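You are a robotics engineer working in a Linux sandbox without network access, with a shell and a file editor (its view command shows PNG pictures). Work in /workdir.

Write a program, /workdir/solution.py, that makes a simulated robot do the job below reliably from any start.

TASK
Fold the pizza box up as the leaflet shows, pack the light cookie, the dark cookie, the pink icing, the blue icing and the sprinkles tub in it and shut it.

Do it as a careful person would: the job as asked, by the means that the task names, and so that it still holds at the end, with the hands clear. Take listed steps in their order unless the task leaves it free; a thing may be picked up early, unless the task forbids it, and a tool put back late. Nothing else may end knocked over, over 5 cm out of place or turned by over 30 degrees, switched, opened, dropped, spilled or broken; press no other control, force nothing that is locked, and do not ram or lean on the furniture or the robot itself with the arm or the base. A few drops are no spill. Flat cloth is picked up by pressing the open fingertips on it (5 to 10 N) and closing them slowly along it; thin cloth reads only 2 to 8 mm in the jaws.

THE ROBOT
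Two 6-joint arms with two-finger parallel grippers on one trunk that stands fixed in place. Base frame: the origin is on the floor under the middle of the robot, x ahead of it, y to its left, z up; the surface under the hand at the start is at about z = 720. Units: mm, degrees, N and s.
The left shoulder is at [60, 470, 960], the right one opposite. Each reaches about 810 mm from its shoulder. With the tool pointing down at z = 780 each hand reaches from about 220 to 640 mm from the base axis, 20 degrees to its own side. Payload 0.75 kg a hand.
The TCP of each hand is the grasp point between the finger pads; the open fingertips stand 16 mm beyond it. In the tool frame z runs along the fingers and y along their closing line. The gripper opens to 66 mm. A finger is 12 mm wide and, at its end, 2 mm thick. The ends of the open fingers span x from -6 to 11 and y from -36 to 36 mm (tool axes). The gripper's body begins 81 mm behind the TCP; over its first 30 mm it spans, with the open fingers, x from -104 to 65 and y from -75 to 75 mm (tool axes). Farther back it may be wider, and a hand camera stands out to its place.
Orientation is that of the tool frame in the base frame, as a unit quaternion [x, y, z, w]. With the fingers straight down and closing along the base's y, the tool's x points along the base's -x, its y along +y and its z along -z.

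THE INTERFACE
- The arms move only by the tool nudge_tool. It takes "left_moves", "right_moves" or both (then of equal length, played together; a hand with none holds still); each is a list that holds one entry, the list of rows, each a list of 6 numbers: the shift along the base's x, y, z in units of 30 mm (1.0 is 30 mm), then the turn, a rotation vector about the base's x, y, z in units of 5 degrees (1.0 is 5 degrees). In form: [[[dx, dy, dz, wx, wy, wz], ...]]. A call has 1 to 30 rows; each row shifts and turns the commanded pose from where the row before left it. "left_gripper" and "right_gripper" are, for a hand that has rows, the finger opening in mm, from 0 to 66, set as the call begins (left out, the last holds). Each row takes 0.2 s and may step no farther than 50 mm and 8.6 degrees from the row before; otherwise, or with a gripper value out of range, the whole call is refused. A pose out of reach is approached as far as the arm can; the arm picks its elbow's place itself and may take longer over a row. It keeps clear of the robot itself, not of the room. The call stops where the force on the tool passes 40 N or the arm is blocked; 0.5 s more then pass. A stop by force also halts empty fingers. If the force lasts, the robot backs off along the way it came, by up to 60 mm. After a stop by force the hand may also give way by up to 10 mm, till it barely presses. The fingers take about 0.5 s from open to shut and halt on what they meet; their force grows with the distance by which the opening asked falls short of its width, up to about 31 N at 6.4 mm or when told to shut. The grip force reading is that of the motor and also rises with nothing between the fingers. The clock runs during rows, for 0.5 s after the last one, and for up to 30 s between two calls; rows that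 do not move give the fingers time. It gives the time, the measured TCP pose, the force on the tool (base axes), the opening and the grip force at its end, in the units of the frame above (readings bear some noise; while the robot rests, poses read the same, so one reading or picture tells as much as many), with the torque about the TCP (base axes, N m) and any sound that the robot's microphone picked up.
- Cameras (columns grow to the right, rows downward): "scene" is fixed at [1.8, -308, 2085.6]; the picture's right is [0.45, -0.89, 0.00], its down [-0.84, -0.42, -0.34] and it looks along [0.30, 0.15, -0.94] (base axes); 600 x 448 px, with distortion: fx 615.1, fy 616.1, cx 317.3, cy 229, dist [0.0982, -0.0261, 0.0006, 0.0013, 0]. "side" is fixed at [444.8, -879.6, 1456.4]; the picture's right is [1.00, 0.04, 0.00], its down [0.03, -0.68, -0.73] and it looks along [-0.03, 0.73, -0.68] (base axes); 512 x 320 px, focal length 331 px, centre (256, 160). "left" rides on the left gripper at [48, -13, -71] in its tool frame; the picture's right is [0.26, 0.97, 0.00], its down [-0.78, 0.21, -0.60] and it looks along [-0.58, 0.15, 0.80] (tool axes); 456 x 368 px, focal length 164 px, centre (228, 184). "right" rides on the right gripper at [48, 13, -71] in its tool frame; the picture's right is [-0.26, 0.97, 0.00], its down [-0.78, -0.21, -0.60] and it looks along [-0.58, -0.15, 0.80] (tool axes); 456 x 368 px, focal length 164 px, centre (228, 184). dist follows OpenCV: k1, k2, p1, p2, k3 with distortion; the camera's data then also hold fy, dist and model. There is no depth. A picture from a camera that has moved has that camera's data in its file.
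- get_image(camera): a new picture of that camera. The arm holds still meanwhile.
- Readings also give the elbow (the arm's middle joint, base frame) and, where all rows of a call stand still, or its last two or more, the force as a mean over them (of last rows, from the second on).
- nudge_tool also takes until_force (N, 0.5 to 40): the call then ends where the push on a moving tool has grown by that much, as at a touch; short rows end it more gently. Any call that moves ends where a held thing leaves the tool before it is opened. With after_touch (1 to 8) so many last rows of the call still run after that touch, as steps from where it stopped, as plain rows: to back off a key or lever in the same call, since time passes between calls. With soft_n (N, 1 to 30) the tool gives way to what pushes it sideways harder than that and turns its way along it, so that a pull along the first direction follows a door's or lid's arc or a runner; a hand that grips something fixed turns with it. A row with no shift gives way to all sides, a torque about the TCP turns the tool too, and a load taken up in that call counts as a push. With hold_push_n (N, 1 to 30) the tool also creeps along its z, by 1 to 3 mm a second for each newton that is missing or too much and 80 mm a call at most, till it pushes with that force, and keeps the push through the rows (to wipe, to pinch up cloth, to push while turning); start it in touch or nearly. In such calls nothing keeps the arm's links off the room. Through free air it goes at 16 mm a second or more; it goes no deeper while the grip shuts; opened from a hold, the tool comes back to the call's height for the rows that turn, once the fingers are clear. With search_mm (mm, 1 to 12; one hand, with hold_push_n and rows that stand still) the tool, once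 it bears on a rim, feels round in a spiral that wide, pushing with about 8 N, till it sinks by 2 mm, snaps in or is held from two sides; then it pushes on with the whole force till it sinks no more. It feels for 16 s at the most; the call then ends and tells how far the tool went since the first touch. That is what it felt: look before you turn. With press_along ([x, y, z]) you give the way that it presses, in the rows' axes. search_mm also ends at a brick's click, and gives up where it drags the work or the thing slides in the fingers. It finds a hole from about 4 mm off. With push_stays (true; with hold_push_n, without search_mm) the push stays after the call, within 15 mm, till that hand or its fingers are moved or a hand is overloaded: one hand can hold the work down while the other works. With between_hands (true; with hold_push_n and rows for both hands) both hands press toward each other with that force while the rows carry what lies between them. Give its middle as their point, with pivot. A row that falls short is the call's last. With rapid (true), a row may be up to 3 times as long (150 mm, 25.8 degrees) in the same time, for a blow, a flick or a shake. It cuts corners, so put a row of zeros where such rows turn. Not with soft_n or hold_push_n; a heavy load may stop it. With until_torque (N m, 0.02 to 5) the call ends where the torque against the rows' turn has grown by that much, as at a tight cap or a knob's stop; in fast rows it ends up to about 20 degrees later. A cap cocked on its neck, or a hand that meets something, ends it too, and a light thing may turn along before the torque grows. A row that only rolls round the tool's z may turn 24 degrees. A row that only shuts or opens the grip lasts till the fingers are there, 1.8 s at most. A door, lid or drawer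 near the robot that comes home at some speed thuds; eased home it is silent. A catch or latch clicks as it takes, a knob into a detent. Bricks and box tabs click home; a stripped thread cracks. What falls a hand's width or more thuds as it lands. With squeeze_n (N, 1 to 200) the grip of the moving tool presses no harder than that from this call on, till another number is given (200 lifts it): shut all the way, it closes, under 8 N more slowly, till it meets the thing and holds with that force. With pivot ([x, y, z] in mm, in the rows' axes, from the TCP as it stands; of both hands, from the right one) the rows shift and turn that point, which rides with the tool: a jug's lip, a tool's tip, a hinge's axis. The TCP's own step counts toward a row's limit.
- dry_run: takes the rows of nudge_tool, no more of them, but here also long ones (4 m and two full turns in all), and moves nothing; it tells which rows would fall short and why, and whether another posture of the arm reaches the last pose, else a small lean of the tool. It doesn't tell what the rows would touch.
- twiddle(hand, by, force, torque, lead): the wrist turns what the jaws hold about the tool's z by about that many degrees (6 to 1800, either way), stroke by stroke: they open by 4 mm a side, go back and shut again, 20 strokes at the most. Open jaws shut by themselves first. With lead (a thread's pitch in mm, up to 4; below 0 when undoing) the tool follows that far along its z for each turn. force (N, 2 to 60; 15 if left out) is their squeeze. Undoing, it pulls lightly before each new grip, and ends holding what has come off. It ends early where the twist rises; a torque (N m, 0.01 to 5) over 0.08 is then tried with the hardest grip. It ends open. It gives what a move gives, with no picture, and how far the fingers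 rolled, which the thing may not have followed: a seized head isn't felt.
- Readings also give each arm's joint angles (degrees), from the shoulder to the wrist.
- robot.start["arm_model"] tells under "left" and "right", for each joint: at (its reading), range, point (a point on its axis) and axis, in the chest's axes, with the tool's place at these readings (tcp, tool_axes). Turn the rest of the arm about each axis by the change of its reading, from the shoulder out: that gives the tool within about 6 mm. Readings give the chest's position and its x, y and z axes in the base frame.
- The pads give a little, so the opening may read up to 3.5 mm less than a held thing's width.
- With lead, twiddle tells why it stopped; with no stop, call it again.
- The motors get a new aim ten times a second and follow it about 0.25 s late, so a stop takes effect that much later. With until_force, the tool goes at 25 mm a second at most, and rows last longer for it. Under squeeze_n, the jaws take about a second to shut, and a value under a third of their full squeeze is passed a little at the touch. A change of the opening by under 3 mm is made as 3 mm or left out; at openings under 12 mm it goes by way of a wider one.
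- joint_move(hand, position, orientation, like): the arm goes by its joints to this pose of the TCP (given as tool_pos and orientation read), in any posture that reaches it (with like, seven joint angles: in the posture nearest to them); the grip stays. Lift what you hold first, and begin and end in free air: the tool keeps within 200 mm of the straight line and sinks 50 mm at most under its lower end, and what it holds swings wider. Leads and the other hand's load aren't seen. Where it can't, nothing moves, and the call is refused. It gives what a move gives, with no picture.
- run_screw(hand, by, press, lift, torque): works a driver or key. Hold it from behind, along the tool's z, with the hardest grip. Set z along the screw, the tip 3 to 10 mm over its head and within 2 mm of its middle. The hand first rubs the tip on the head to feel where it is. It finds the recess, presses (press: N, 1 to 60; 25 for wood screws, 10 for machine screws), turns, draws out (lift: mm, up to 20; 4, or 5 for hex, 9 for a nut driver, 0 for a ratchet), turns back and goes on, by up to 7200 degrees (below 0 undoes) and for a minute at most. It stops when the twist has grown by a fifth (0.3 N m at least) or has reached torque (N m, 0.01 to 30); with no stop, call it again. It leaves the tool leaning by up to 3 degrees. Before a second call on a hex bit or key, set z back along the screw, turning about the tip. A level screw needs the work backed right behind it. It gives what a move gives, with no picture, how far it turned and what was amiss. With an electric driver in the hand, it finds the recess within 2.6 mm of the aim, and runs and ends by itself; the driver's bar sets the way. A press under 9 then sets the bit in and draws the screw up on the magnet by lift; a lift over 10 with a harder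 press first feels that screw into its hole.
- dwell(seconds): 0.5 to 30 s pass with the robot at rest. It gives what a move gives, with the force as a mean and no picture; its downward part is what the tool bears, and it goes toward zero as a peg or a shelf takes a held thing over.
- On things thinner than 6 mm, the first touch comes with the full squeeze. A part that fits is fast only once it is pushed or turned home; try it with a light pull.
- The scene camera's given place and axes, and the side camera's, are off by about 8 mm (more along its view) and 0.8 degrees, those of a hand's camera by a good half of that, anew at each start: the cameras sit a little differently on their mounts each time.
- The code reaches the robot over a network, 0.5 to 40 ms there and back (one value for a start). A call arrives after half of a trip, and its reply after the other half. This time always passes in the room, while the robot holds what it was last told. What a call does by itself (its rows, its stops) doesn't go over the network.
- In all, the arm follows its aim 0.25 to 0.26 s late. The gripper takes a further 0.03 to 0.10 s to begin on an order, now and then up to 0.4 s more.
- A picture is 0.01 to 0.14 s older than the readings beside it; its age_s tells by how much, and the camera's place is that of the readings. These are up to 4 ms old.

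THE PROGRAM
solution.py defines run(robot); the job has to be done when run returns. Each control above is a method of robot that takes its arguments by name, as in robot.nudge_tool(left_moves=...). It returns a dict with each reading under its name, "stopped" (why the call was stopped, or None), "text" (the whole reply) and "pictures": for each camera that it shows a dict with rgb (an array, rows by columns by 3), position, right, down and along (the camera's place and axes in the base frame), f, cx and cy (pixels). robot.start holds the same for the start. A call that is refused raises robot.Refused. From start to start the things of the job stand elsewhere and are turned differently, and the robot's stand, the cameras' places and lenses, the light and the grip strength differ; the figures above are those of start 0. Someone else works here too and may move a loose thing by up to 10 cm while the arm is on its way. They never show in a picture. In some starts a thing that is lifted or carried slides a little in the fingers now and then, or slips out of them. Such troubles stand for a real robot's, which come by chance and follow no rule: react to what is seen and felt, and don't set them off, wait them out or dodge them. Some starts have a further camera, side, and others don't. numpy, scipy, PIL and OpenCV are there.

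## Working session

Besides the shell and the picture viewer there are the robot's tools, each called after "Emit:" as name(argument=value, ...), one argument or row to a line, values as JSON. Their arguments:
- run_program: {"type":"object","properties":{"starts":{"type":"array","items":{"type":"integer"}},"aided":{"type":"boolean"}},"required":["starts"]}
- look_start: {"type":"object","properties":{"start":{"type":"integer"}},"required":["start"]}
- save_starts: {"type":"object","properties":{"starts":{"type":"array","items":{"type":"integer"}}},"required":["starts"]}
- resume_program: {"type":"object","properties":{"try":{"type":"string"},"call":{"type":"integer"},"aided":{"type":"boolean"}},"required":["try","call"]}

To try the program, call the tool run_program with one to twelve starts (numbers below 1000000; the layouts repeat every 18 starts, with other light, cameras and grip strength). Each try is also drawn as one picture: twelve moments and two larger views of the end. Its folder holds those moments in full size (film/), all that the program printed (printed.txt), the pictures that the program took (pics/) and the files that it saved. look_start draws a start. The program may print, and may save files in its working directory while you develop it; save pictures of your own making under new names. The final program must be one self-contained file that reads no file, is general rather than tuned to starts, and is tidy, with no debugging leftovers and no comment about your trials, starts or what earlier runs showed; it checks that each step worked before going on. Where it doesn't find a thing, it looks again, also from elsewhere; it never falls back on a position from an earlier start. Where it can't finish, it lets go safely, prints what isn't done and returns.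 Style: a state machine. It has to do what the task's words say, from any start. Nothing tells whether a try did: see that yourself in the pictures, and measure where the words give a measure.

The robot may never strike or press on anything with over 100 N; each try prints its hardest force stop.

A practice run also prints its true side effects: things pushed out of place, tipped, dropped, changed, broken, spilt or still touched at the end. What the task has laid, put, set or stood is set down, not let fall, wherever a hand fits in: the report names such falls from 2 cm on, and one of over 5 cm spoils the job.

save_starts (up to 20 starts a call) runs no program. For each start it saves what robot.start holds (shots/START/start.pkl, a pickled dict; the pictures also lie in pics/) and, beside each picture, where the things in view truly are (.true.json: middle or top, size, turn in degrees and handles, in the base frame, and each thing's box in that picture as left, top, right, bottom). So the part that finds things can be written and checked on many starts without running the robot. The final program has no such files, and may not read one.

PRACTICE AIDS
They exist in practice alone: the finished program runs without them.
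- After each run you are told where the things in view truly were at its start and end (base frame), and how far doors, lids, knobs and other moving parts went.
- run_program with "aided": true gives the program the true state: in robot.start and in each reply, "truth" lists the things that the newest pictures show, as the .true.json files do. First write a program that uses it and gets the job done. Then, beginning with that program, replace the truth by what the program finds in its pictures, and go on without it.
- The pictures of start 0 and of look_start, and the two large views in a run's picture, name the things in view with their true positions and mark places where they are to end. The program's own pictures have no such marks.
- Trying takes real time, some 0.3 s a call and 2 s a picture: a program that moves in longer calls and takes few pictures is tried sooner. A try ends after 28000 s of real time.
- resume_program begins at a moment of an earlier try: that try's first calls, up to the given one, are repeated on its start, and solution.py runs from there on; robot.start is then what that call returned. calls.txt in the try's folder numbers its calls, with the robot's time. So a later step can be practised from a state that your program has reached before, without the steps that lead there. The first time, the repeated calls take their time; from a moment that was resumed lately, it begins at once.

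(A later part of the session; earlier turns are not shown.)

```bash
cd /workdir; ls; wc -l src/*.py dev/*; cat dev/opts.py; cat dev/l.sh dev/mk.sh
```

```text
dev
pics
runs
shots
solution.py
src
start0
tmp
    77 src/a_geometry.py
   241 src/b_arm.py
   181 src/c_card.py
   290 src/d_vision.py
    53 src/d_with_things.py
   147 src/e_bench.py
   369 src/f_folding.py
   266 src/g_packing.py
   163 src/h_states.py
   122 dev/arm0.py
    32 dev/base0.py
    71 dev/base1.py
    15 dev/base2.py
     3 dev/c.sh
    15 dev/cam0.py
    38 dev/dbg.py
    20 dev/e1.py
    27 dev/e2.py
    25 dev/e3.py
    18 dev/e4.py
    18 dev/e5.py
     3 dev/e6.py
     6 dev/e7.py
    44 dev/e8.py
    41 dev/e9.py
    54 dev/f1.py
    67 dev/fit0.py
   157 dev/harness.py
    22 dev/kin0.py
     3 dev/l.sh
     2 dev/mk.sh
    13 dev/mont.py
     8 dev/o1.py
     9 dev/opts.py
     2 dev/p.sh
   186 dev/prim0.py
     4 dev/v.sh
    10 dev/z.py
  2822 total


USE_TRUTH, EXTRA, STOP_AT = False, False, None
LOUD = 'move_blank move_box lift_side stand_side fold_ear tip_over raise_front roll_front lock_front seat_tabs level_ridge fold_wing fold_flap transfer shut_lid press_lid'.split()
VERBOSE = {'shut_lid': ('scene', 'back', 'lid', 'flap', ('wing', NEAR), ('wing', FAR)), 'transfer': True,
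           'stand_side': ('', ('side', NEAR), ('side', FAR), ('ear', NEAR, FRONT), ('ear', FAR, FRONT)),
           'lock_front': ('', 'front', 'ridge', 'inner', ('ear', NEAR, FRONT), ('ear', FAR, FRONT), ('side', NEAR), ('side', FAR))}
def MAIN(job):
    job.run()
#!/bin/bash
# usage: l.sh run [tail]; V=1 keeps the per-call lines
cd /workdir; for D in runs/$1*; do echo "== $D"; ( [ -n "$V" ] && cat $D/log.txt || grep -vE '^[0-9]+s#[0-9]+ [lr] \[' $D/log.txt ) | awk '{ if ($0 ~ /^   /) printf "%s", substr($0,3); else printf "\n%s", $0 } END {print ""}' | sed -E 's/ +/ /g; s/\[ /[/g; s/ \]/]/g; s/moved /m/g; s/ err \[[^]]*\]//g; s/^[0-9]+s//; s/\.[0-9]{5,}//; s/\. / /g; s/\.\]/]/g; s/ \(right hand\): the held thing left.*is now the/ slip/' | cut -c1-190 | uniq | tail -n ${2:-100}; done
#!/bin/bash
cd /workdir; cat src/*.py dev/${1:-opts}.py dev/harness.py > solution.py; python3 -c "import ast;ast.parse(open('solution.py').read())"
```

```bash
cd /workdir; cat src/a_geometry.py src/b_arm.py
```

```text
"""Fold a pizza box from its flat blank, pack five things from the tray into it and shut it.

The robot first calibrates its arms and cameras on the flat blank. From then on a hinged model of
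the card is fitted to the pictures after every action, and a state machine picks the next action
from what it sees. Units are mm, degrees, N and s.
"""
from collections import Counter, namedtuple
from contextlib import suppress

import cv2
import numpy as np
from scipy.spatial.transform import Rotation


# ---------------------------------------------------------------------------------------- geometry

X, Y, Z = np.eye(3)
TABLE = 720.
DOWN = np.diag([-1., 1., -1.])


class Trouble(Exception):
    """An action went otherwise than planned."""


class Unreachable(Trouble):
    """An action can't be done with the work where it lies."""


class Slipped(Trouble):
    """What the fingers held has left them."""


def vec(*values):
    return np.array(values, float)


def unit(v):
    return v / np.linalg.norm(v, axis=-1, keepdims=True)


def cos_sin(angle):
    return np.cos(np.radians(angle)), np.sin(np.radians(angle))


def turn(v):
    """The rotation matrix of a rotation vector."""
    return cv2.Rodrigues(np.radians(v))[0]


def turn_of(R):
    """The rotation vector of a rotation matrix."""
    return np.degrees(Rotation.from_matrix(R).as_rotvec())


def tool_axes(closing, pointing):
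    """The orientation of a hand whose fingers point and close along these directions."""
    z = unit(pointing)
    y = unit(closing - z * (closing @ z))
    return np.c_[np.cross(y, z), y, z]


def slide(direction):
    """The twist of a shift by one millimetre."""
    return np.r_[direction, 0, 0, 0]


def spin(axis, point):
    """The twist of a turn by one degree about an axis through a point."""
    return np.radians(np.r_[np.cross(point, axis), axis])


def freedoms(R, point):
    """The six twists along and about the axes of a frame."""
    return [slide(axis) for axis in R.T] + [spin(axis, point) for axis in R.T]


# ---------------------------------------------------------------------------------------- the arms
# A pose is (the point between the fingertips, the tool's axes). An arm's fault is the errors of its
# six joints' zeros, then the shift and the turn of its foot.

SHOULDER = {'left': vec(60, 470, 960), 'right': vec(60, -470, 960)}
JOINT_SIGN = {'left': vec(-1, 1, 1, -1, 1, -1), 'right': np.ones(6)}
UPPER_ARM, FOREARM, HAND = vec(59.62, 0, 299.98), 300., 199.8
TIP = vec(4, 0, 16)
FAULTLESS = np.zeros(12)
FLANGE = np.array([[0, 0, 1], [0, 1, 0], [-1, 0, 0.]])
LOWEST, HIGHEST = vec(-170, -100, 5, -170, 12, -172), vec(170, 67, 170, 170, 123, 172)
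HULL = vec((0, 33, 0, 20), (0, -33, 0, 20), (-4, 70, -106, 22), (-4, -70, -106, 22), (-94, 0, -111, 35),
           (51, 0, -101, 32), (-4, 0, -146, 45), (-4, 0, -216, 40))     # balls round the hand: x, y, z, radius
HEADROOM = {'left': 20, 'right': -14}               # of the hand's body over the table; the left works over the tray
SAG = vec(0, .15, .13, .45, .45, 0)                 # degrees per N m of gravity
GIVE = vec(.35, .1, .11, .35, .5, 2.)               # degrees per N m of push
FRICTION = vec(.18, .45, .55, .22, .3, .25)         # degrees by which a moving joint trails


def links(hand, q, fault=FAULTLESS):
    """The pose at these joint readings, a point on each joint's axis, and the axes."""
    q, shoulder = q + fault[:6], SHOULDER[hand] + fault[6:9]
    waist = turn(fault[9:]) @ turn(q[0] * Z)
    upper = waist @ turn(q[1] * Y)
    fore = upper @ turn((q[2] - 90) * Y)
    rolled = fore @ turn(q[3] * X)
    flange = rolled @ turn(q[4] * Y) @ turn(q[5] * X)
    elbow = shoulder + upper @ UPPER_ARM
    wrist = elbow + FOREARM * fore[:, 0]
    R = flange @ FLANGE
    return ((wrist + R @ (TIP + HAND * Z), R), np.array([shoulder] * 2 + [elbow] + [wrist] * 3),
            np.array([waist[:, 2], upper[:, 1], fore[:, 1], fore[:, 0], rolled[:, 1], flange[:, 0]]))


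def joints_for(hand, pose, fault):
    """The joint readings that give a pose, or None where it is out of reach."""
    foot = turn(fault[9:]).T
    R = foot @ pose[1]
    wrist = foot @ (pose[0] - SHOULDER[hand] - fault[6:9]) - R @ (TIP + HAND * Z)
    out, span, upper = np.hypot(*wrist[:2]), np.linalg.norm(wrist), np.linalg.norm(UPPER_ARM)
    if not 100 < span < upper + FOREARM:
        return None
    rise = np.arctan2(wrist[2], out) + np.arccos((upper ** 2 + span ** 2 - FOREARM ** 2) / (2 * upper * span))
    waist, shoulder, pitch = np.degrees([np.arctan2(wrist[1], wrist[0]), np.arctan2(UPPER_ARM[2], UPPER_ARM[0]) - rise,
                                         np.arctan2(upper * np.sin(rise) - wrist[2], out - upper * np.cos(rise))])
    M = (turn(waist * Z) @ turn(pitch * Y)).T @ R @ FLANGE.T
    bends = np.arctan2(M[1, 0], -M[2, 0]), np.arccos(np.clip(M[0, 0], -1, 1)), np.arctan2(M[0, 1], M[0, 2])
    return vec(waist, shoulder, pitch + 90 - shoulder, *np.degrees(bends)) - fault[:6]


def weight_torques(hand, q):
    """What the arm's own weight puts on each joint, in N m."""
    (_, R), points, axes = links(hand, q)
    shoulder, elbow, wrist = points[1:4]
    masses = ((.8, .3 * shoulder + .7 * elbow), (.8, .65 * elbow + .35 * wrist), (.32, .15 * elbow + .85 * wrist),
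              (.41, wrist + 50 * R[:, 2]), (.45, wrist + 110 * R[:, 2] - 12 * R[:, 0]))
    torques = np.zeros(6)
    for last, (mass, centre) in enumerate(masses, 2):
        torques[:last] += (np.cross(centre - points[:last], -9.81e-3 * mass * Z) * axes[:last]).sum(1)
    return torques


def hull(pose):
    """The middles of the balls that enclose the hand."""
    return pose[0] + HULL[:, :3] @ pose[1].T


def shifted(pose, shift):
    return pose[0] + shift, pose[1]


def drawn_back(pose, distance):
    """The pose moved back along the fingers."""
    return shifted(pose, -distance * pose[1][:, 2])


def blend(first, last, share):
    """The pose that lies this share of the way between two."""
    return first[0] + share * (last[0] - first[0]), turn(share * turn_of(last[1] @ first[1].T)) @ first[1]


def between(first, last, count):
    return [blend(first, last, share) for share in np.linspace(0, 1, count)]


class Arm:
    """Moves one hand, making up for its joints' zero errors, their sag and their friction."""

    def __init__(self, robot, hand, fault):
        self.robot, self.hand, self.fault, self.reading = robot, hand, fault, robot.start
        self.longer, self.clicks = 0., 0
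        self.resume()

    def resume(self):
        """Takes the arm's measured posture as its aim."""
        self.q, self.way, self.trim, self.push = self.joints, np.zeros(6), np.zeros(6), np.zeros(3)
        self.command = links(self.hand, self.feed())[0]

    @property
    def joints(self):
        return np.delete(self.reading[self.hand + '_joint angles'], 2) * JOINT_SIGN[self.hand]

    @property
    def gap(self):
        return self.reading[self.hand + '_finger_gap']

    @property
    def pose(self):
        return self.pose_at(self.joints)

    @property
    def aim(self):
        return self.pose_at(self.q)

    def pose_at(self, q):
        return drawn_back(links(self.hand, q, self.fault)[0], -self.longer)

    def joints_at(self, pose):
        return joints_for(self.hand, drawn_back(pose, self.longer), self.fault)

    def margin(self, pose):
        """How far a pose is from the joints' limits and from the robot's frame; below 0 it can't be had."""
        q = self.joints_at(pose)
        if q is None:
            return -99.
        x, y, z = hull(pose).T
        too_low = TABLE + HEADROOM[self.hand] - (z - HULL[:, 3])[2:].min()
        if too_low > 0:
            return -too_low / 2
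        beam = np.hypot(np.maximum(x - 150, 0), np.maximum(z - 833, 0)) - 30
        pedestal = np.hypot(x - 60, y - SHOULDER[self.hand][1]) - 110
        trunk = np.hypot(np.maximum(x - 120, 0), np.maximum(abs(y) - 80, 0)) - 30
        return min((q - LOWEST).min(), (HIGHEST - q).min(), (np.array([beam, pedestal, trunk]) - HULL[:, 3]).min() / 2)

    def easiest(self, plan, styles, allowed=lambda poses: True, least=1):
        """The style for which the arm best reaches all the poses of plan(*style), and those poses."""
        best = None
        for style in styles:
            poses = plan(*style)
            if all(self.margin(pose) > least for pose in poses) and allowed(poses):
                best, least = (style, poses), min(map(self.margin, poses))
                if least > 22:
                    break
        if best is None:
            raise Unreachable(f'the {self.hand} hand finds no way to reach the work')
        return best

    def solve(self, pose):
        if self.margin(pose) < -3:
            raise Trouble(f'the {self.hand} hand cannot reach {pose[0].round()}')
        return self.joints_at(pose)

    def feed(self):
        """The joint angles to ask for so that the arm comes to rest at its aim, with its push."""
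        (tip, _), points, axes = links(self.hand, self.q)
        weight = weight_torques(self.hand, self.q)
        friction = FRICTION + vec(0, .085 * abs(weight[1]), 0, 0, 0, 0)
        push = np.cross(axes, tip - points) @ self.push / 1000
        return self.q - SAG * weight + friction * self.way + GIVE * push + self.trim

    def note(self, reading):
        self.reading = reading
        self.clicks += sum(line.count('click') for line in reading['text'].splitlines() if line.startswith('heard'))
        if reading['stopped']:
            self.resume()
            if 'left the tool' in reading['stopped']:
                raise Slipped(f'the {self.hand} hand has lost its hold')
            raise Trouble(f'the {self.hand} hand was stopped')

    def jump(self, pose):
        """Goes through free air by the joints."""
        q = self.solve(pose)
        self.q, self.way, self.trim, self.push = q, np.sign(q - self.joints), np.zeros(6), np.zeros(3)
        asked = self.feed()
        tip, R = self.command = links(self.hand, asked)[0]
        self.note(self.robot.joint_move(
            hand=self.hand, position=(tip - R @ TIP).tolist(), orientation=Rotation.from_matrix(R).as_quat().tolist(),
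            like=np.insert(asked * JOINT_SIGN[self.hand], 2, 0).tolist()))

    def rows(self):
        """The rows that lead from the last command to the present aim."""
        (tip, R), (last_tip, last_R) = links(self.hand, self.feed())[0], self.command
        shift, swing = tip - last_tip - (R - last_R) @ TIP, turn_of(R @ last_R.T)
        count = int(max(np.linalg.norm(shift) / 49, np.linalg.norm(swing) / 8.5)) + 1
        self.command = tip, R
        return [(np.r_[shift / 30, swing / 5] / count).tolist()] * count

    def send(self, rows, gap=None, squeeze=200):
        grip = {} if gap is None else {self.hand + '_gripper': float(gap), 'squeeze_n': squeeze}
        for k in range(0, len(rows), 30):
            self.note(self.robot.nudge_tool(**{self.hand + '_moves': [rows[k:k + 30]]}, **grip))

    def follow(self, poses, push=None, gap=None):
        """Goes through the poses, while its push (N, a vector) changes evenly to the one given."""
        postures = [self.solve(pose) for pose in poses]
        pushes = np.linspace(self.push, self.push if push is None else push, len(poses) + 1)[1:]
        rows = []
        for q, self.push in zip(postures, pushes):
            self.q, self.way = q, np.clip(self.way + (q - self.q) / .05, -1, 1)
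            rows += self.rows()
        self.send(rows, gap)

    def line(self, pose, step=25, swing=6, **more):
        """Goes straight to a pose and slows down at the end."""
        here = self.aim
        count = int(max(np.linalg.norm(pose[0] - here[0]) / step, np.linalg.norm(turn_of(pose[1] @ here[1].T)) / swing)) + 1
        shares = np.r_[1:count, count - .35, count - .08, count] / count if count > 1 else [1]
        self.follow([blend(here, pose, share) for share in shares], **more)

    def shift(self, shift, **more):
        self.line(shifted(self.aim, shift), **more)

    def press(self, push):
        self.follow([self.aim], push)

    def bear(self, poses, push):
        """Goes through the poses and keeps up the push by following the work as it yields; gives that shift."""
        way, sunk = unit(push), 0.
        for part in [poses[:1]] + [poses[k:k + 5] for k in range(0, len(poses), 5)]:
            self.follow([shifted(pose, sunk * way) for pose in part], push)
            sunk = np.clip(sunk + (self.pose[0] - self.aim[0]) @ way, 0, 9)
        return sunk * way

    def grip(self, gap, rows=2, squeeze=200):
        self.send([[0.] * 6] * rows, gap, squeeze)

    def hold(self, seconds):
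        self.note(self.robot.dwell(seconds=seconds))

    def settle(self):
        """Works off what the joints still lack of their aim."""
        for _ in range(3):
            miss = self.q - self.joints
            off = abs(miss) > .12 * vec(1, 1, 1, 2, 2, 4)
            if not off.any():
                return
            self.trim += np.where(off & (np.sign(miss) == np.sign(self.way)), .8 * miss, 0)
            self.way = np.where(off, np.sign(miss), self.way)
            self.send(self.rows())
```

```bash
cd /workdir; cat src/c_card.py src/d_vision.py
```

```text
# ---------------------------------------------------------------------------------------- the card

NEAR, FAR = 1, -1       # the box's two sides, along its x axis
BACK, FRONT = 1, -1     # its two ends, along its y axis
HALF_THICKNESS = 1.5
WALL, LID = 48.2, 182.3
HALF_WIDTH = 91.5
EARS = [('ear', side, end) for end in (FRONT, BACK) for side in (NEAR, FAR)]
FRONT_WALL = ['front', 'ridge', 'inner']


def blank_parts():
    """name: (parent, point on the crease, direction away from the parent, outline) on the flat blank."""
    def whole(*half):
        return list(half) + [(-x, y) for x, y in half[::-1]]

    def handed(side, *outline):
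        return [(side * x, y) for x, y in outline][::side]

    parts = {
        'base': (None, (0, 0), (0, 0), whole((91.5, -96.5), (91.5, 96.5))),
        'front': ('base', (0, -96.5), (0, -1), whole((91.5, -144.7), (91.5, -96.5))),
        'ridge': ('front', (0, -144.7), (0, -1), whole((88, -151.3), (91.5, -144.7))),
        'inner': ('ridge', (0, -151.3), (0, -1),
                  whole((33, -199), (33, -202), (66, -202), (66, -199), (86, -199), (88, -151.3))),
        'back': ('base', (0, 96.5), (0, 1), whole((91.5, 96.5), (91.5, 144.7))),
        'lid': ('back', (0, 144.7), (0, 1), whole((86.6, 144.7), (86.6, 327))),
        'flap': ('lid', (0, 327), (0, 1), whole((80, 327), (68, 368))),
    }
    for side in (NEAR, FAR):
        parts['side', side] = ('base', (side * 91.5, 0), (side, 0),
                               handed(side, (91.5, -93.3), (139.5, -93.3), (139.5, 93.3), (91.5, 93.3)))
        parts['ear', side, FRONT] = (('side', side), (0, -93.3), (0, -1),
                                     handed(side, (94.5, -93.3), (94.5, -155), (126, -155), (137, -137), (137, -93.3)))
        parts['ear', side, BACK] = (('side', side), (0, 93.3), (0, 1),
                                    handed(side, (137, 93.3), (137, 131), (126, 149), (94.5, 149), (94.5, 93.3)))
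        parts['wing', side] = ('lid', (side * 86.6, 0), (side, 0),
                               handed(side, (86.6, 149), (100, 158), (113, 173), (125, 195), (125, 306), (86.6, 320)))
    return parts


class Blank:
    """The flat blank: its parts, a map of them, and points along their cut edges and creases."""
    CORNER = vec(-150, -215)

    def __init__(self):
        parts = blank_parts()
        self.names = list(parts)
        self.parent = [self.names.index(p[0] or 'base') for p in parts.values()]
        self.crease = np.array([(*p[1], 0) for p in parts.values()], float)
        self.axis = np.cross([(*p[2], 0) for p in parts.values()], Z)
        self.carries = np.eye(len(parts), dtype=bool)
        for k in range(len(parts) - 1, 0, -1):
            self.carries[self.parent[k]] |= self.carries[k]
        self.map = np.full((600, 300), -1, np.int16)
        for k, (*_, outline) in enumerate(parts.values()):
            cv2.fillPoly(self.map, [np.round(outline - self.CORNER).astype(np.int32)], k)
        marks = []
        for k, (*_, outline) in enumerate(parts.values()):
            for a, b in zip(np.array(outline), np.roll(outline, -1, 0)):
                length, along = np.linalg.norm(b - a), unit(b - a)
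                out = vec(along[1], -along[0])
                for s in np.linspace(3, length - 3, int(length / 5.5)) if length > 11 else ():
                    beside = self.part_at(a + s * along + 1.8 * out)
                    in_slit = abs(a[0]) == abs(b[0]) == 94.5
                    if not in_slit and (beside < 0 or (k and beside == self.parent[k])):
                        marks.append((*(a + s * along), 0, *along, 0, k, beside >= 0))
        marks = np.array(marks)
        self.point, self.along = marks[:, :3], marks[:, 3:6]
        self.part, self.fold = marks[:, 6].astype(int), marks[:, 7] > 0

    def part_at(self, points):
        cell = np.clip(np.round(points - self.CORNER), 0, (299, 599)).astype(int)
        return self.map[cell[..., 1], cell[..., 0]]


BLANK = Blank()


class Crease:
    """A crease: a point on it, the way its part points when flat, and the way that it folds."""

    def __init__(self, origin, out, up):
        self.origin, self.out, self.up, self.axis = origin, out, up, np.cross(out, up)

    def ray(self, angle):
        cos, sin = cos_sin(angle)
        return cos * self.out + sin * self.up

    def at(self, out, up, angle=0):
        """A point that turns with the part: so far along it, and so far off its inner face."""
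        return self.origin + out * self.ray(angle) + up * self.ray(angle + 90)

    def hand(self, tip, lean, tilt=0, flip=1):
        """A pose closing across the crease: leaning about it, tilted along it, and either way round."""
        return tip, turn(tilt * self.ray(lean)) @ tool_axes(flip * self.ray(lean), -self.ray(lean + 90))


class Box:
    """Where the card lies (x, y, yaw) and how far each of its creases is folded."""

    def __init__(self, values):
        self.values = np.array(values, float)
        self.middle, self.yaw = vec(*self.values[:2], TABLE), self.values[2]
        self.axes = turn(self.yaw * Z)
        R, origin = [self.axes], [self.middle + HALF_THICKNESS * Z]
        for parent, crease, axis, angle in zip(BLANK.parent[1:], BLANK.crease[1:], BLANK.axis[1:], self.values[3:]):
            R.append(R[parent] @ turn(angle * axis))
            origin.append(origin[parent] + (R[parent] - R[-1]) @ crease)
        self.R, self.origin = np.array(R), np.array(origin)

    @property
    def slope(self):
        """How steeply the back wall and the lid rise together."""
        return self['back'] + self['lid'] * LID / (LID + WALL)

    @property
    def can_rest(self):
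        """Whether the card could stay like this: only what is locked in keeps a tight fold."""
        fold = self['ridge'] + self['inner']
        return (fold > 150 if self['front'] > 72 else fold < 122) and (self['lid'] < 75 or self['back'] > 70)

    @staticmethod
    def flat(x, y, yaw):
        return Box(np.r_[x, y, yaw, np.zeros(len(BLANK.names) - 1)])

    @staticmethod
    def index(name):
        return BLANK.names.index(name) + 2

    def __getitem__(self, name):
        return self.values[self.index(name)]

    def with_angles(self, angles):
        values = self.values.copy()
        for name, angle in angles.items():
            values[self.index(name)] = angle
        return Box(values)

    def sloped(self, slope):
        return self.with_angles({'back': slope, 'lid': 0})

    def placed(self, x, y, yaw):
        return Box(np.r_[x, y, yaw, self.values[3:]])

    def at(self, *point):
        """A point given in the box's frame, whose origin is on the table under the base's middle."""
        return self.middle + self.axes @ vec(*point)

    def crease(self, name, along=0):
        """A part's crease, with its origin at this place along it (as on the flat blank)."""
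        k = BLANK.names.index(name)
        R, origin = self.R[BLANK.parent[k]], self.origin[BLANK.parent[k]]
        return Crease(origin + R @ (BLANK.crease[k] + along * abs(BLANK.axis[k])), R @ np.cross(Z, BLANK.axis[k]), R[:, 2])

    def points(self):
        """Points along all of its edges."""
        return self.origin[BLANK.part] + np.einsum('nij,nj->ni', self.R[BLANK.part], BLANK.point)

    def twists(self):
        """How the card moves with each of the values."""
        creases = [spin(R @ axis, origin + R @ crease)
                   for R, origin, axis, crease in zip(self.R, self.origin, BLANK.axis, BLANK.crease)]
        return np.array([slide(X), slide(Y), spin(Z, self.middle)] + creases[1:])

    def slots_behind(self, points, eye):
        """Which of the points the eye sees against the dark slots in the base."""
        floor = points + (points - eye) * (points[:, 2:] - self.origin[0, 2]) / np.maximum(eye[2] - points[:, 2:], 1)
        x, y, _ = ((floor - self.middle) @ self.axes).T
        return (abs(abs(x) - 49.5) < 19) & (abs(y + 89.5) < 4.5)

    def hides(self, points, eye):
        """Which of the points some part of the card hides from the eye."""
        near = (points[None] - self.origin[:, None]) @ self.R
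        far = (eye - self.origin)[:, None] @ self.R
        crosses = (near[..., 2] * far[..., 2] < 0) & (abs(near[..., 2]) > 2)
        share = near[..., 2:] / np.where(crosses[..., None], near[..., 2:] - far[..., 2:], 1)
        hit = BLANK.part_at((near + share * (far - near))[..., :2])
        return (crosses & (hit == np.arange(len(self.R))[:, None])).any(0)


# ---------------------------------------------------------------------------------------- seeing the card

STEADY = vec(.5, .5, .5, .12, .12, .12)     # how far a hand camera strays from its calibration


class Rig:
    """The arms' faults and the errors of the cameras' mounts (a shift and a turn each), as one vector."""
    FAULT = {'left': slice(0, 12), 'right': slice(12, 24)}
    MOUNT = {'left': slice(24, 30), 'right': slice(30, 36), 'scene': slice(36, 42), 'side': slice(42, 48)}
    DOUBT = vec(*(2, 2, 2, 4, 2.5, 3.5, 5, 5, 3, .4, .4, 0) * 2, *(6, 6, 8, .5, .5, .5) * 2, *(8, 8, 15, .8, .8, .8) * 2)

    def __init__(self, start):
        self.values, self.nominal = np.zeros(len(self.DOUBT)), {}
        for camera, picture in start['pictures'].items():
            eye = vec(*picture['position'])
            R = Rotation.from_matrix(np.c_[picture['right'], picture['down'], picture['along']]).as_matrix()
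            if camera in SHOULDER:
                tool = Rotation.from_quat(start[camera + '_orientation']).as_matrix()
                eye, R = (eye - start[camera + '_tool_pos']) @ tool - TIP, tool.T @ R
            self.nominal[camera] = eye, R

    def camera_pose(self, camera, joints):
        """The camera's place and axes, and how it moves with each of the values."""
        eye, R = self.nominal[camera]
        twists = np.zeros((len(self.values), 6))
        if camera in SHOULDER:
            (tip, tool), points, axes = links(camera, joints, self.values[self.FAULT[camera]])
            eye, R = tip + tool @ eye, tool @ R
            twists[self.FAULT[camera]] = [*map(spin, axes, points), *freedoms(np.eye(3), points[0])]
        error = self.values[self.MOUNT[camera]]
        eye, R = eye + R @ error[:3], R @ turn(error[3:])
        twists[self.MOUNT[camera]] = freedoms(R, eye)
        return eye, R, twists


class View:
    """A picture, prepared for finding edges, and the pose of the camera that took it."""

    def __init__(self, rig, camera, picture, joints=None):
        self.rig, self.camera, self.joints, self.slack = rig, camera, joints, np.zeros(6)
        self.rgb = np.ascontiguousarray(picture['rgb'])
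        self.focal = vec(picture['f'], picture.get('fy', picture['f']))
        self.centre = vec(picture['cx'], picture['cy']) - .5
        self.distortion = vec(*picture.get('dist', (0,) * 5))
        brightest = self.rgb.max(2)
        dark = (brightest < .36 * np.percentile(brightest, 92)).astype(np.uint8)
        robot = cv2.dilate(cv2.erode(dark, np.ones((7, 7))), np.ones((15, 15)))
        self.clear = (1 - robot).astype(np.float32)
        self.clear[:3] = self.clear[-3:] = self.clear[:, :3] = self.clear[:, -3:] = 0
        self.level = np.log(cv2.GaussianBlur(self.rgb[..., 1:].mean(2, dtype=np.float32), (0, 0), .7) + 20)
        self.faint = .025 + 2.5 * np.median(abs(self.level[2:] - self.level[:-2])[robot[1:-1] == 0])
        self.place()

    def place(self):
        """Sets the camera's pose from the rig and this view's own slack."""
        eye, R, self.twists = self.rig.camera_pose(self.camera, self.joints)
        self.eye, self.R = eye + R @ self.slack[:3], R @ turn(self.slack[3:])

    def project(self, points):
        local = (points - self.eye) @ self.R
        x, y = np.moveaxis(np.clip(local[..., :2] / np.maximum(local[..., 2:], 1), -1.6, 1.6), -1, 0)
        k1, k2, p1, p2, k3 = self.distortion
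        r2 = x * x + y * y
        gain = 1 + r2 * (k1 + r2 * (k2 + r2 * k3))
        bent = (x * gain + 2 * p1 * x * y + p2 * (r2 + 2 * x * x), y * gain + p1 * (r2 + 2 * y * y) + 2 * p2 * x * y)
        return np.stack(bent, -1) * self.focal + self.centre

    @staticmethod
    def read(image, pixels):
        """The image's values at rows of pixels."""
        if not pixels.size:
            return np.zeros(pixels.shape[:2])
        return cv2.remap(image, pixels.astype(np.float32), None, cv2.INTER_LINEAR, borderMode=cv2.BORDER_CONSTANT)

    def strength(self, response):
        """From 0 for no edge to 1 for a plain one."""
        response = np.maximum(response, 0) ** 2
        return response / (response + self.faint ** 2)

    def edge_maps(self, spread):
        """For each of eight directions, where an edge across it is within so many pixels."""
        down, right = np.gradient(2 * self.level)
        disc = cv2.getStructuringElement(cv2.MORPH_ELLIPSE, (2 * spread + 1,) * 2)
        maps = []
        for c, s in zip(*cos_sin(np.arange(8) * 22.5)):
            across = abs(c * right + s * down) - abs(c * down - s * right)
            near = cv2.dilate((self.strength(across) * self.clear).astype(np.float32), disc)
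            maps.append((cv2.GaussianBlur(near, (0, 0), spread / 2) - cv2.GaussianBlur(near, (0, 0), 4 * spread)) * self.clear)
        return np.array(maps)


class Edges:
    """The card's edges that a view would show: cut edges, as steps or dark strips, and outer folds."""

    def __init__(self, box, view, chosen=slice(None), masked=True):
        part, fold = BLANK.part[chosen], BLANK.fold[chosen]
        R = box.R[part]
        point = box.points()[chosen]
        along, face = np.einsum('nij,nj->ni', R, BLANK.along[chosen]), R[:, :, 2]
        other = box.R[np.take(BLANK.parent, part), :, 2]
        sight = unit(view.eye - point)
        out = np.cross(along, face)
        facing = (sight * face).sum(1)
        strip = ~fold & ((sight * out).sum(1) > 0)
        convex = (np.minimum(facing, (sight * other).sum(1)) < -.05) & (box.values[part + 2] > 40)
        seen_face = face * np.sign(facing)[:, None]
        point += HALF_THICKNESS * np.where(fold[:, None], -unit(face + other + 1e-6), seen_face * ~strip[:, None])
        pixel, *nudged = view.project(point + np.r_[[0 * along], [along, out, seen_face]])
        tangent, outward, upward = nudged - pixel
        normal = unit(tangent[:, ::-1] * (1, -1) + 1e-9)
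        normal *= np.where((normal * outward).sum(1) < 0, -1, 1)[:, None]
        width = 2 * HALF_THICKNESS * abs((normal * upward).sum(1)) * strip
        weight = np.minimum(np.linalg.norm(tangent, axis=1) / .4, 1) * np.where(fold, .5 * convex, 1)
        keep = (weight > 0) & ((point - view.eye) @ view.R[:, 2] > 30)
        keep &= ~box.hides(point, view.eye) & ~box.slots_behind(point, view.eye)
        if masked:
            keep &= view.read(view.clear, pixel[:, None])[:, 0] > .99
        self.view, self.part, self.point, self.weight = view, part[keep], point[keep], weight[keep]
        self.pixel, self.normal, self.width = pixel[keep], normal[keep], width[keep]
        self.bright = (~fold & (strip | (seen_face[:, 2] > .8)))[keep]

    def response(self, offsets):
        """How plainly each edge shows at these distances across it."""
        half = self.width[:, None] / 2

        def level(shift):
            return self.view.read(self.view.level, self.pixel[:, None] + self.normal[:, None] * (offsets + shift)[..., None])

        inside, outside = level(-half - 1), level(half + 1)
        step = inside - level(-half + 1)
        step = np.where(self.bright[:, None], step, abs(step))
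        line = np.minimum(inside, outside) - level(0 * half)
        return np.where(half > .25, np.maximum(.6 * step, 1.5 * line), step)

    def support(self):
        """How much the picture speaks for these edges, less what chance would give."""
        return self.weight @ (self.view.strength(self.response(vec(-.6, 0, .6)).max(1)) - .4)

    def match(self, reach):
        """For each edge: its miss in pixels, a weight, and how its pixel moves with a twist of the card."""
        offsets = np.arange(-reach - .5, reach + .6, .5)
        response = self.response(offsets)
        liking = np.sqrt(np.maximum(response, 0)) * self.view.strength(response) * np.exp(-.5 * (offsets / reach) ** 2)
        liking[:, 1:-1] *= (response[:, 1:-1] >= response[:, :-2]) & (response[:, 1:-1] >= response[:, 2:])
        best = liking[:, 1:-1].argmax(1) + 1
        before, peak, after = (response[np.arange(len(best)), best + k] for k in (-1, 0, 1))
        miss = offsets[best] + .25 * np.clip((after - before) / np.maximum(2 * peak - before - after, 1e-6), -1, 1)
        weight = self.weight * self.view.strength(peak) * (liking[np.arange(len(best)), best] > 0)
        pull = np.einsum('kni,ni->nk', self.view.project(self.point + np.eye(3)[:, None]) - self.pixel, self.normal)
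        return miss, weight, np.c_[pull, np.cross(self.point, pull)]

    def search(self, maps, pixels):
        """The coarse support for each of many placings, given as the pixels where the edges would be."""
        direction = np.round(np.degrees(np.arctan2(self.normal[:, 1], self.normal[:, 0])) / 22.5).astype(int) % 8
        cell = np.clip(np.round(pixels), 0, vec(*maps.shape[:0:-1]) - 1).astype(int)
        return maps[direction, cell[..., 1], cell[..., 0]] @ self.weight


def grid(*axes):
    return np.stack(np.meshgrid(*axes), -1).reshape(-1, len(axes))


def locate(box, view, reach, swing):
    """The card as it is folded, at the place within reach (mm) and swing (degrees) where the view shows it."""
    for spread, step in ((3, 9), (1, 3)):
        maps = view.edge_maps(spread)
        shifts = grid(*[np.arange(-reach, reach + 1, step)] * 2, [0])
        found = []
        for yaw in box.yaw + np.arange(-swing, swing + .1, step / 4):
            edges = Edges(box.placed(*box.values[:2], yaw), view, slice(0, None, 3), masked=False)
            score = edges.search(maps, view.project(edges.point + shifts[:, None]))
            found.append((score.max(), *(box.middle + shifts[score.argmax()])[:2], yaw))
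        box, reach, swing = box.placed(*max(found)[1:]), 15, 4.5
    return box


def fit(box, views, reaches, doubt=0., rig_doubt=0., slack_doubt=None, guess=None):
    """Fits the card's values, the rig and each view's slack to the edges, each as far as its doubt allows."""
    rig, size = views[0].rig, len(box.values)
    guess = box.values if guess is None else guess
    slack = [STEADY * (view.camera in SHOULDER) if slack_doubt is None else slack_doubt for view in views]
    scale = np.r_[doubt + np.zeros(size), rig_doubt + np.zeros(len(rig.values)), np.ravel(slack)]
    first = size + len(rig.values)
    for reach in reaches:
        rows, misses, weights = [], [], []
        for k, view in enumerate(views):
            edges = Edges(box, view)
            miss, weight, pull = edges.match(reach)
            row = np.zeros((len(miss), len(scale)))
            row[:, :size] = pull @ box.twists().T * BLANK.carries[np.r_[0, 0, :size - 2]].T[edges.part]
            row[:, size:first] = -pull @ view.twists.T
            row[:, first + 6 * k:first + 6 * k + 6] = -pull @ np.transpose(freedoms(view.R, view.eye))
            rows.append(row * scale), misses.append(miss), weights.append(weight)
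        J, miss, weight = map(np.concatenate, (rows, misses, weights))
        state = np.r_[box.values - guess, rig.values, np.ravel([view.slack for view in views])]
        state = state / np.where(scale > 0, scale, np.inf)
        step, stiffness = np.zeros(len(scale)), np.ones(len(scale))
        for spread in np.geomspace(reach / 2, max(reach / 6, .5), 5):
            trust = weight / (1 + ((miss - J @ step) / spread) ** 2) / (2 * spread) ** 2
            step = np.linalg.solve(J.T @ (J * trust[:, None]) + np.diag(stiffness), J.T @ (trust * miss) - stiffness * state)
            strain = ((state + step)[first:].reshape(-1, 6) ** 2).mean(1)
            stiffness[first:] = np.repeat(1 / (1 + strain / 4), 6)
        step *= scale
        box = Box(box.values + step[:size])
        rig.values += step[size:first]
        for view, change in zip(views, step[first:].reshape(-1, 6)):
            view.slack += change
            view.place()
    return box


def agreement(box, views):
    """The share of the card's visible edges that the views bear out."""
    edges = [Edges(box, view) for view in views]
    return .4 + sum(e.support() for e in edges) / max(sum(e.weight.sum() for e in edges), 20)


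def find_blank(view):
    """The flat blank in a view of the scene."""
    box = locate(Box.flat(400, -250, 180), view, 200, 60)
    box = fit(box, [view], (3, 2), np.r_[9, 9, 3, np.zeros(len(box.values) - 3)])
    if agreement(box, [view]) < .5:
        raise Trouble('the blank is not to be seen')
    return box


def register(box, view):
    """Gives a hand camera's view the slack that brings the card's edges onto those in its picture."""
    edges, maps = Edges(box, view, slice(0, None, 2), masked=False), view.edge_maps(3)
    swings = grid(np.arange(-13, 13.1, 1.3), np.arange(-13, 13.1, 1.3), np.arange(-8, 8.1, 2))
    turned = view.R @ Rotation.from_rotvec(np.radians(-swings)).as_matrix() @ view.R.T
    found = []
    for closer in np.arange(-30, 31, 10):
        shift = closer * unit(edges.point.mean(0) - view.eye)
        score = edges.search(maps, view.project(view.eye + (edges.point - view.eye - shift) @ turned.transpose(0, 2, 1)))
        found.append((score.max(), *(shift @ view.R), *swings[score.argmax()]))
    view.slack += max(found)[1:]
    view.place()
    fit(box, [view], (8, 6, 4, 3, 2, 2), slack_doubt=vec(30, 30, 30, 6, 6, 6))


def calibrate(box, views):
    """Fits the rig to many views of the flat blank; gives the blank and the views that agree."""
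    for view in views:
        if view.camera in SHOULDER:
            register(box, view)
    sure = [view for view in views if agreement(box, [view]) > .6]
    doubt = np.r_[50, 50, 5, np.zeros(len(box.values) - 3)]
    box = fit(box, sure or views, (3, 3, 3, 2), doubt, Rig.DOUBT)
    for view in views:
        view.slack[:] = 0
        view.place()
    box = fit(box, views, (5, 3, 2, 1.5), doubt, Rig.DOUBT)
    return box, [view for view in views if agreement(box, [view]) > .6]


def support(box, views, chosen=slice(None)):
    return sum(Edges(box, view, chosen).support() for view in views)


def scan(box, views, names, expected):
    """The card with a chain of creases at the angles that the views show; it takes evidence to leave the expected."""
    def score(box, chosen=slice(None)):
        surprise = sum(abs(box[name] - expected[name]) for name in names)
        return support(box, views, chosen) - min(surprise / 4, 6) - 99 * (not box.can_rest)

    carried = BLANK.carries[BLANK.names.index(names[0])][BLANK.part]
    ranges = [np.arange(0, 86, 21) if name == 'ridge' else np.arange(-18 if name in EARS else -3, 115, 2 + len(names))
              for name in names]
    boxes = [box.with_angles(dict(zip(names, angles))) for angles in grid(*ranges)]
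    boxes = sorted((box for box in boxes if box.can_rest), key=lambda box: -score(box, carried))
    return max([box, *boxes[:4 * len(names) ** 2]], key=score)


def track(expected, views, names=()):
    """The card as the views show it, of which the first is the scene's. The named creases may be anywhere."""
    doubt = np.r_[30, 30, 10, np.full(len(BLANK.names) - 1, .7 * bool(names))]
    doubt[[Box.index(name) for name in names]] = 8
    for reach, swing in ((126, 36), (216, 90)):
        boxes = [fit(box, views, (5, 3, 2), doubt * (doubt > 8)) for box in (expected, locate(expected, views[0], reach, swing))]
        box = max(boxes, key=lambda box: support(box, views))
        if set(FRONT_WALL) <= set(names):
            box = scan(box, views, FRONT_WALL, expected)
        for _ in range(2):
            for name in names:
                box = scan(box, views, [name], expected)
            box = fit(box, views, (3, 2, 1.5), doubt)
        if agreement(box, views) > .6:
            break
    return box
```

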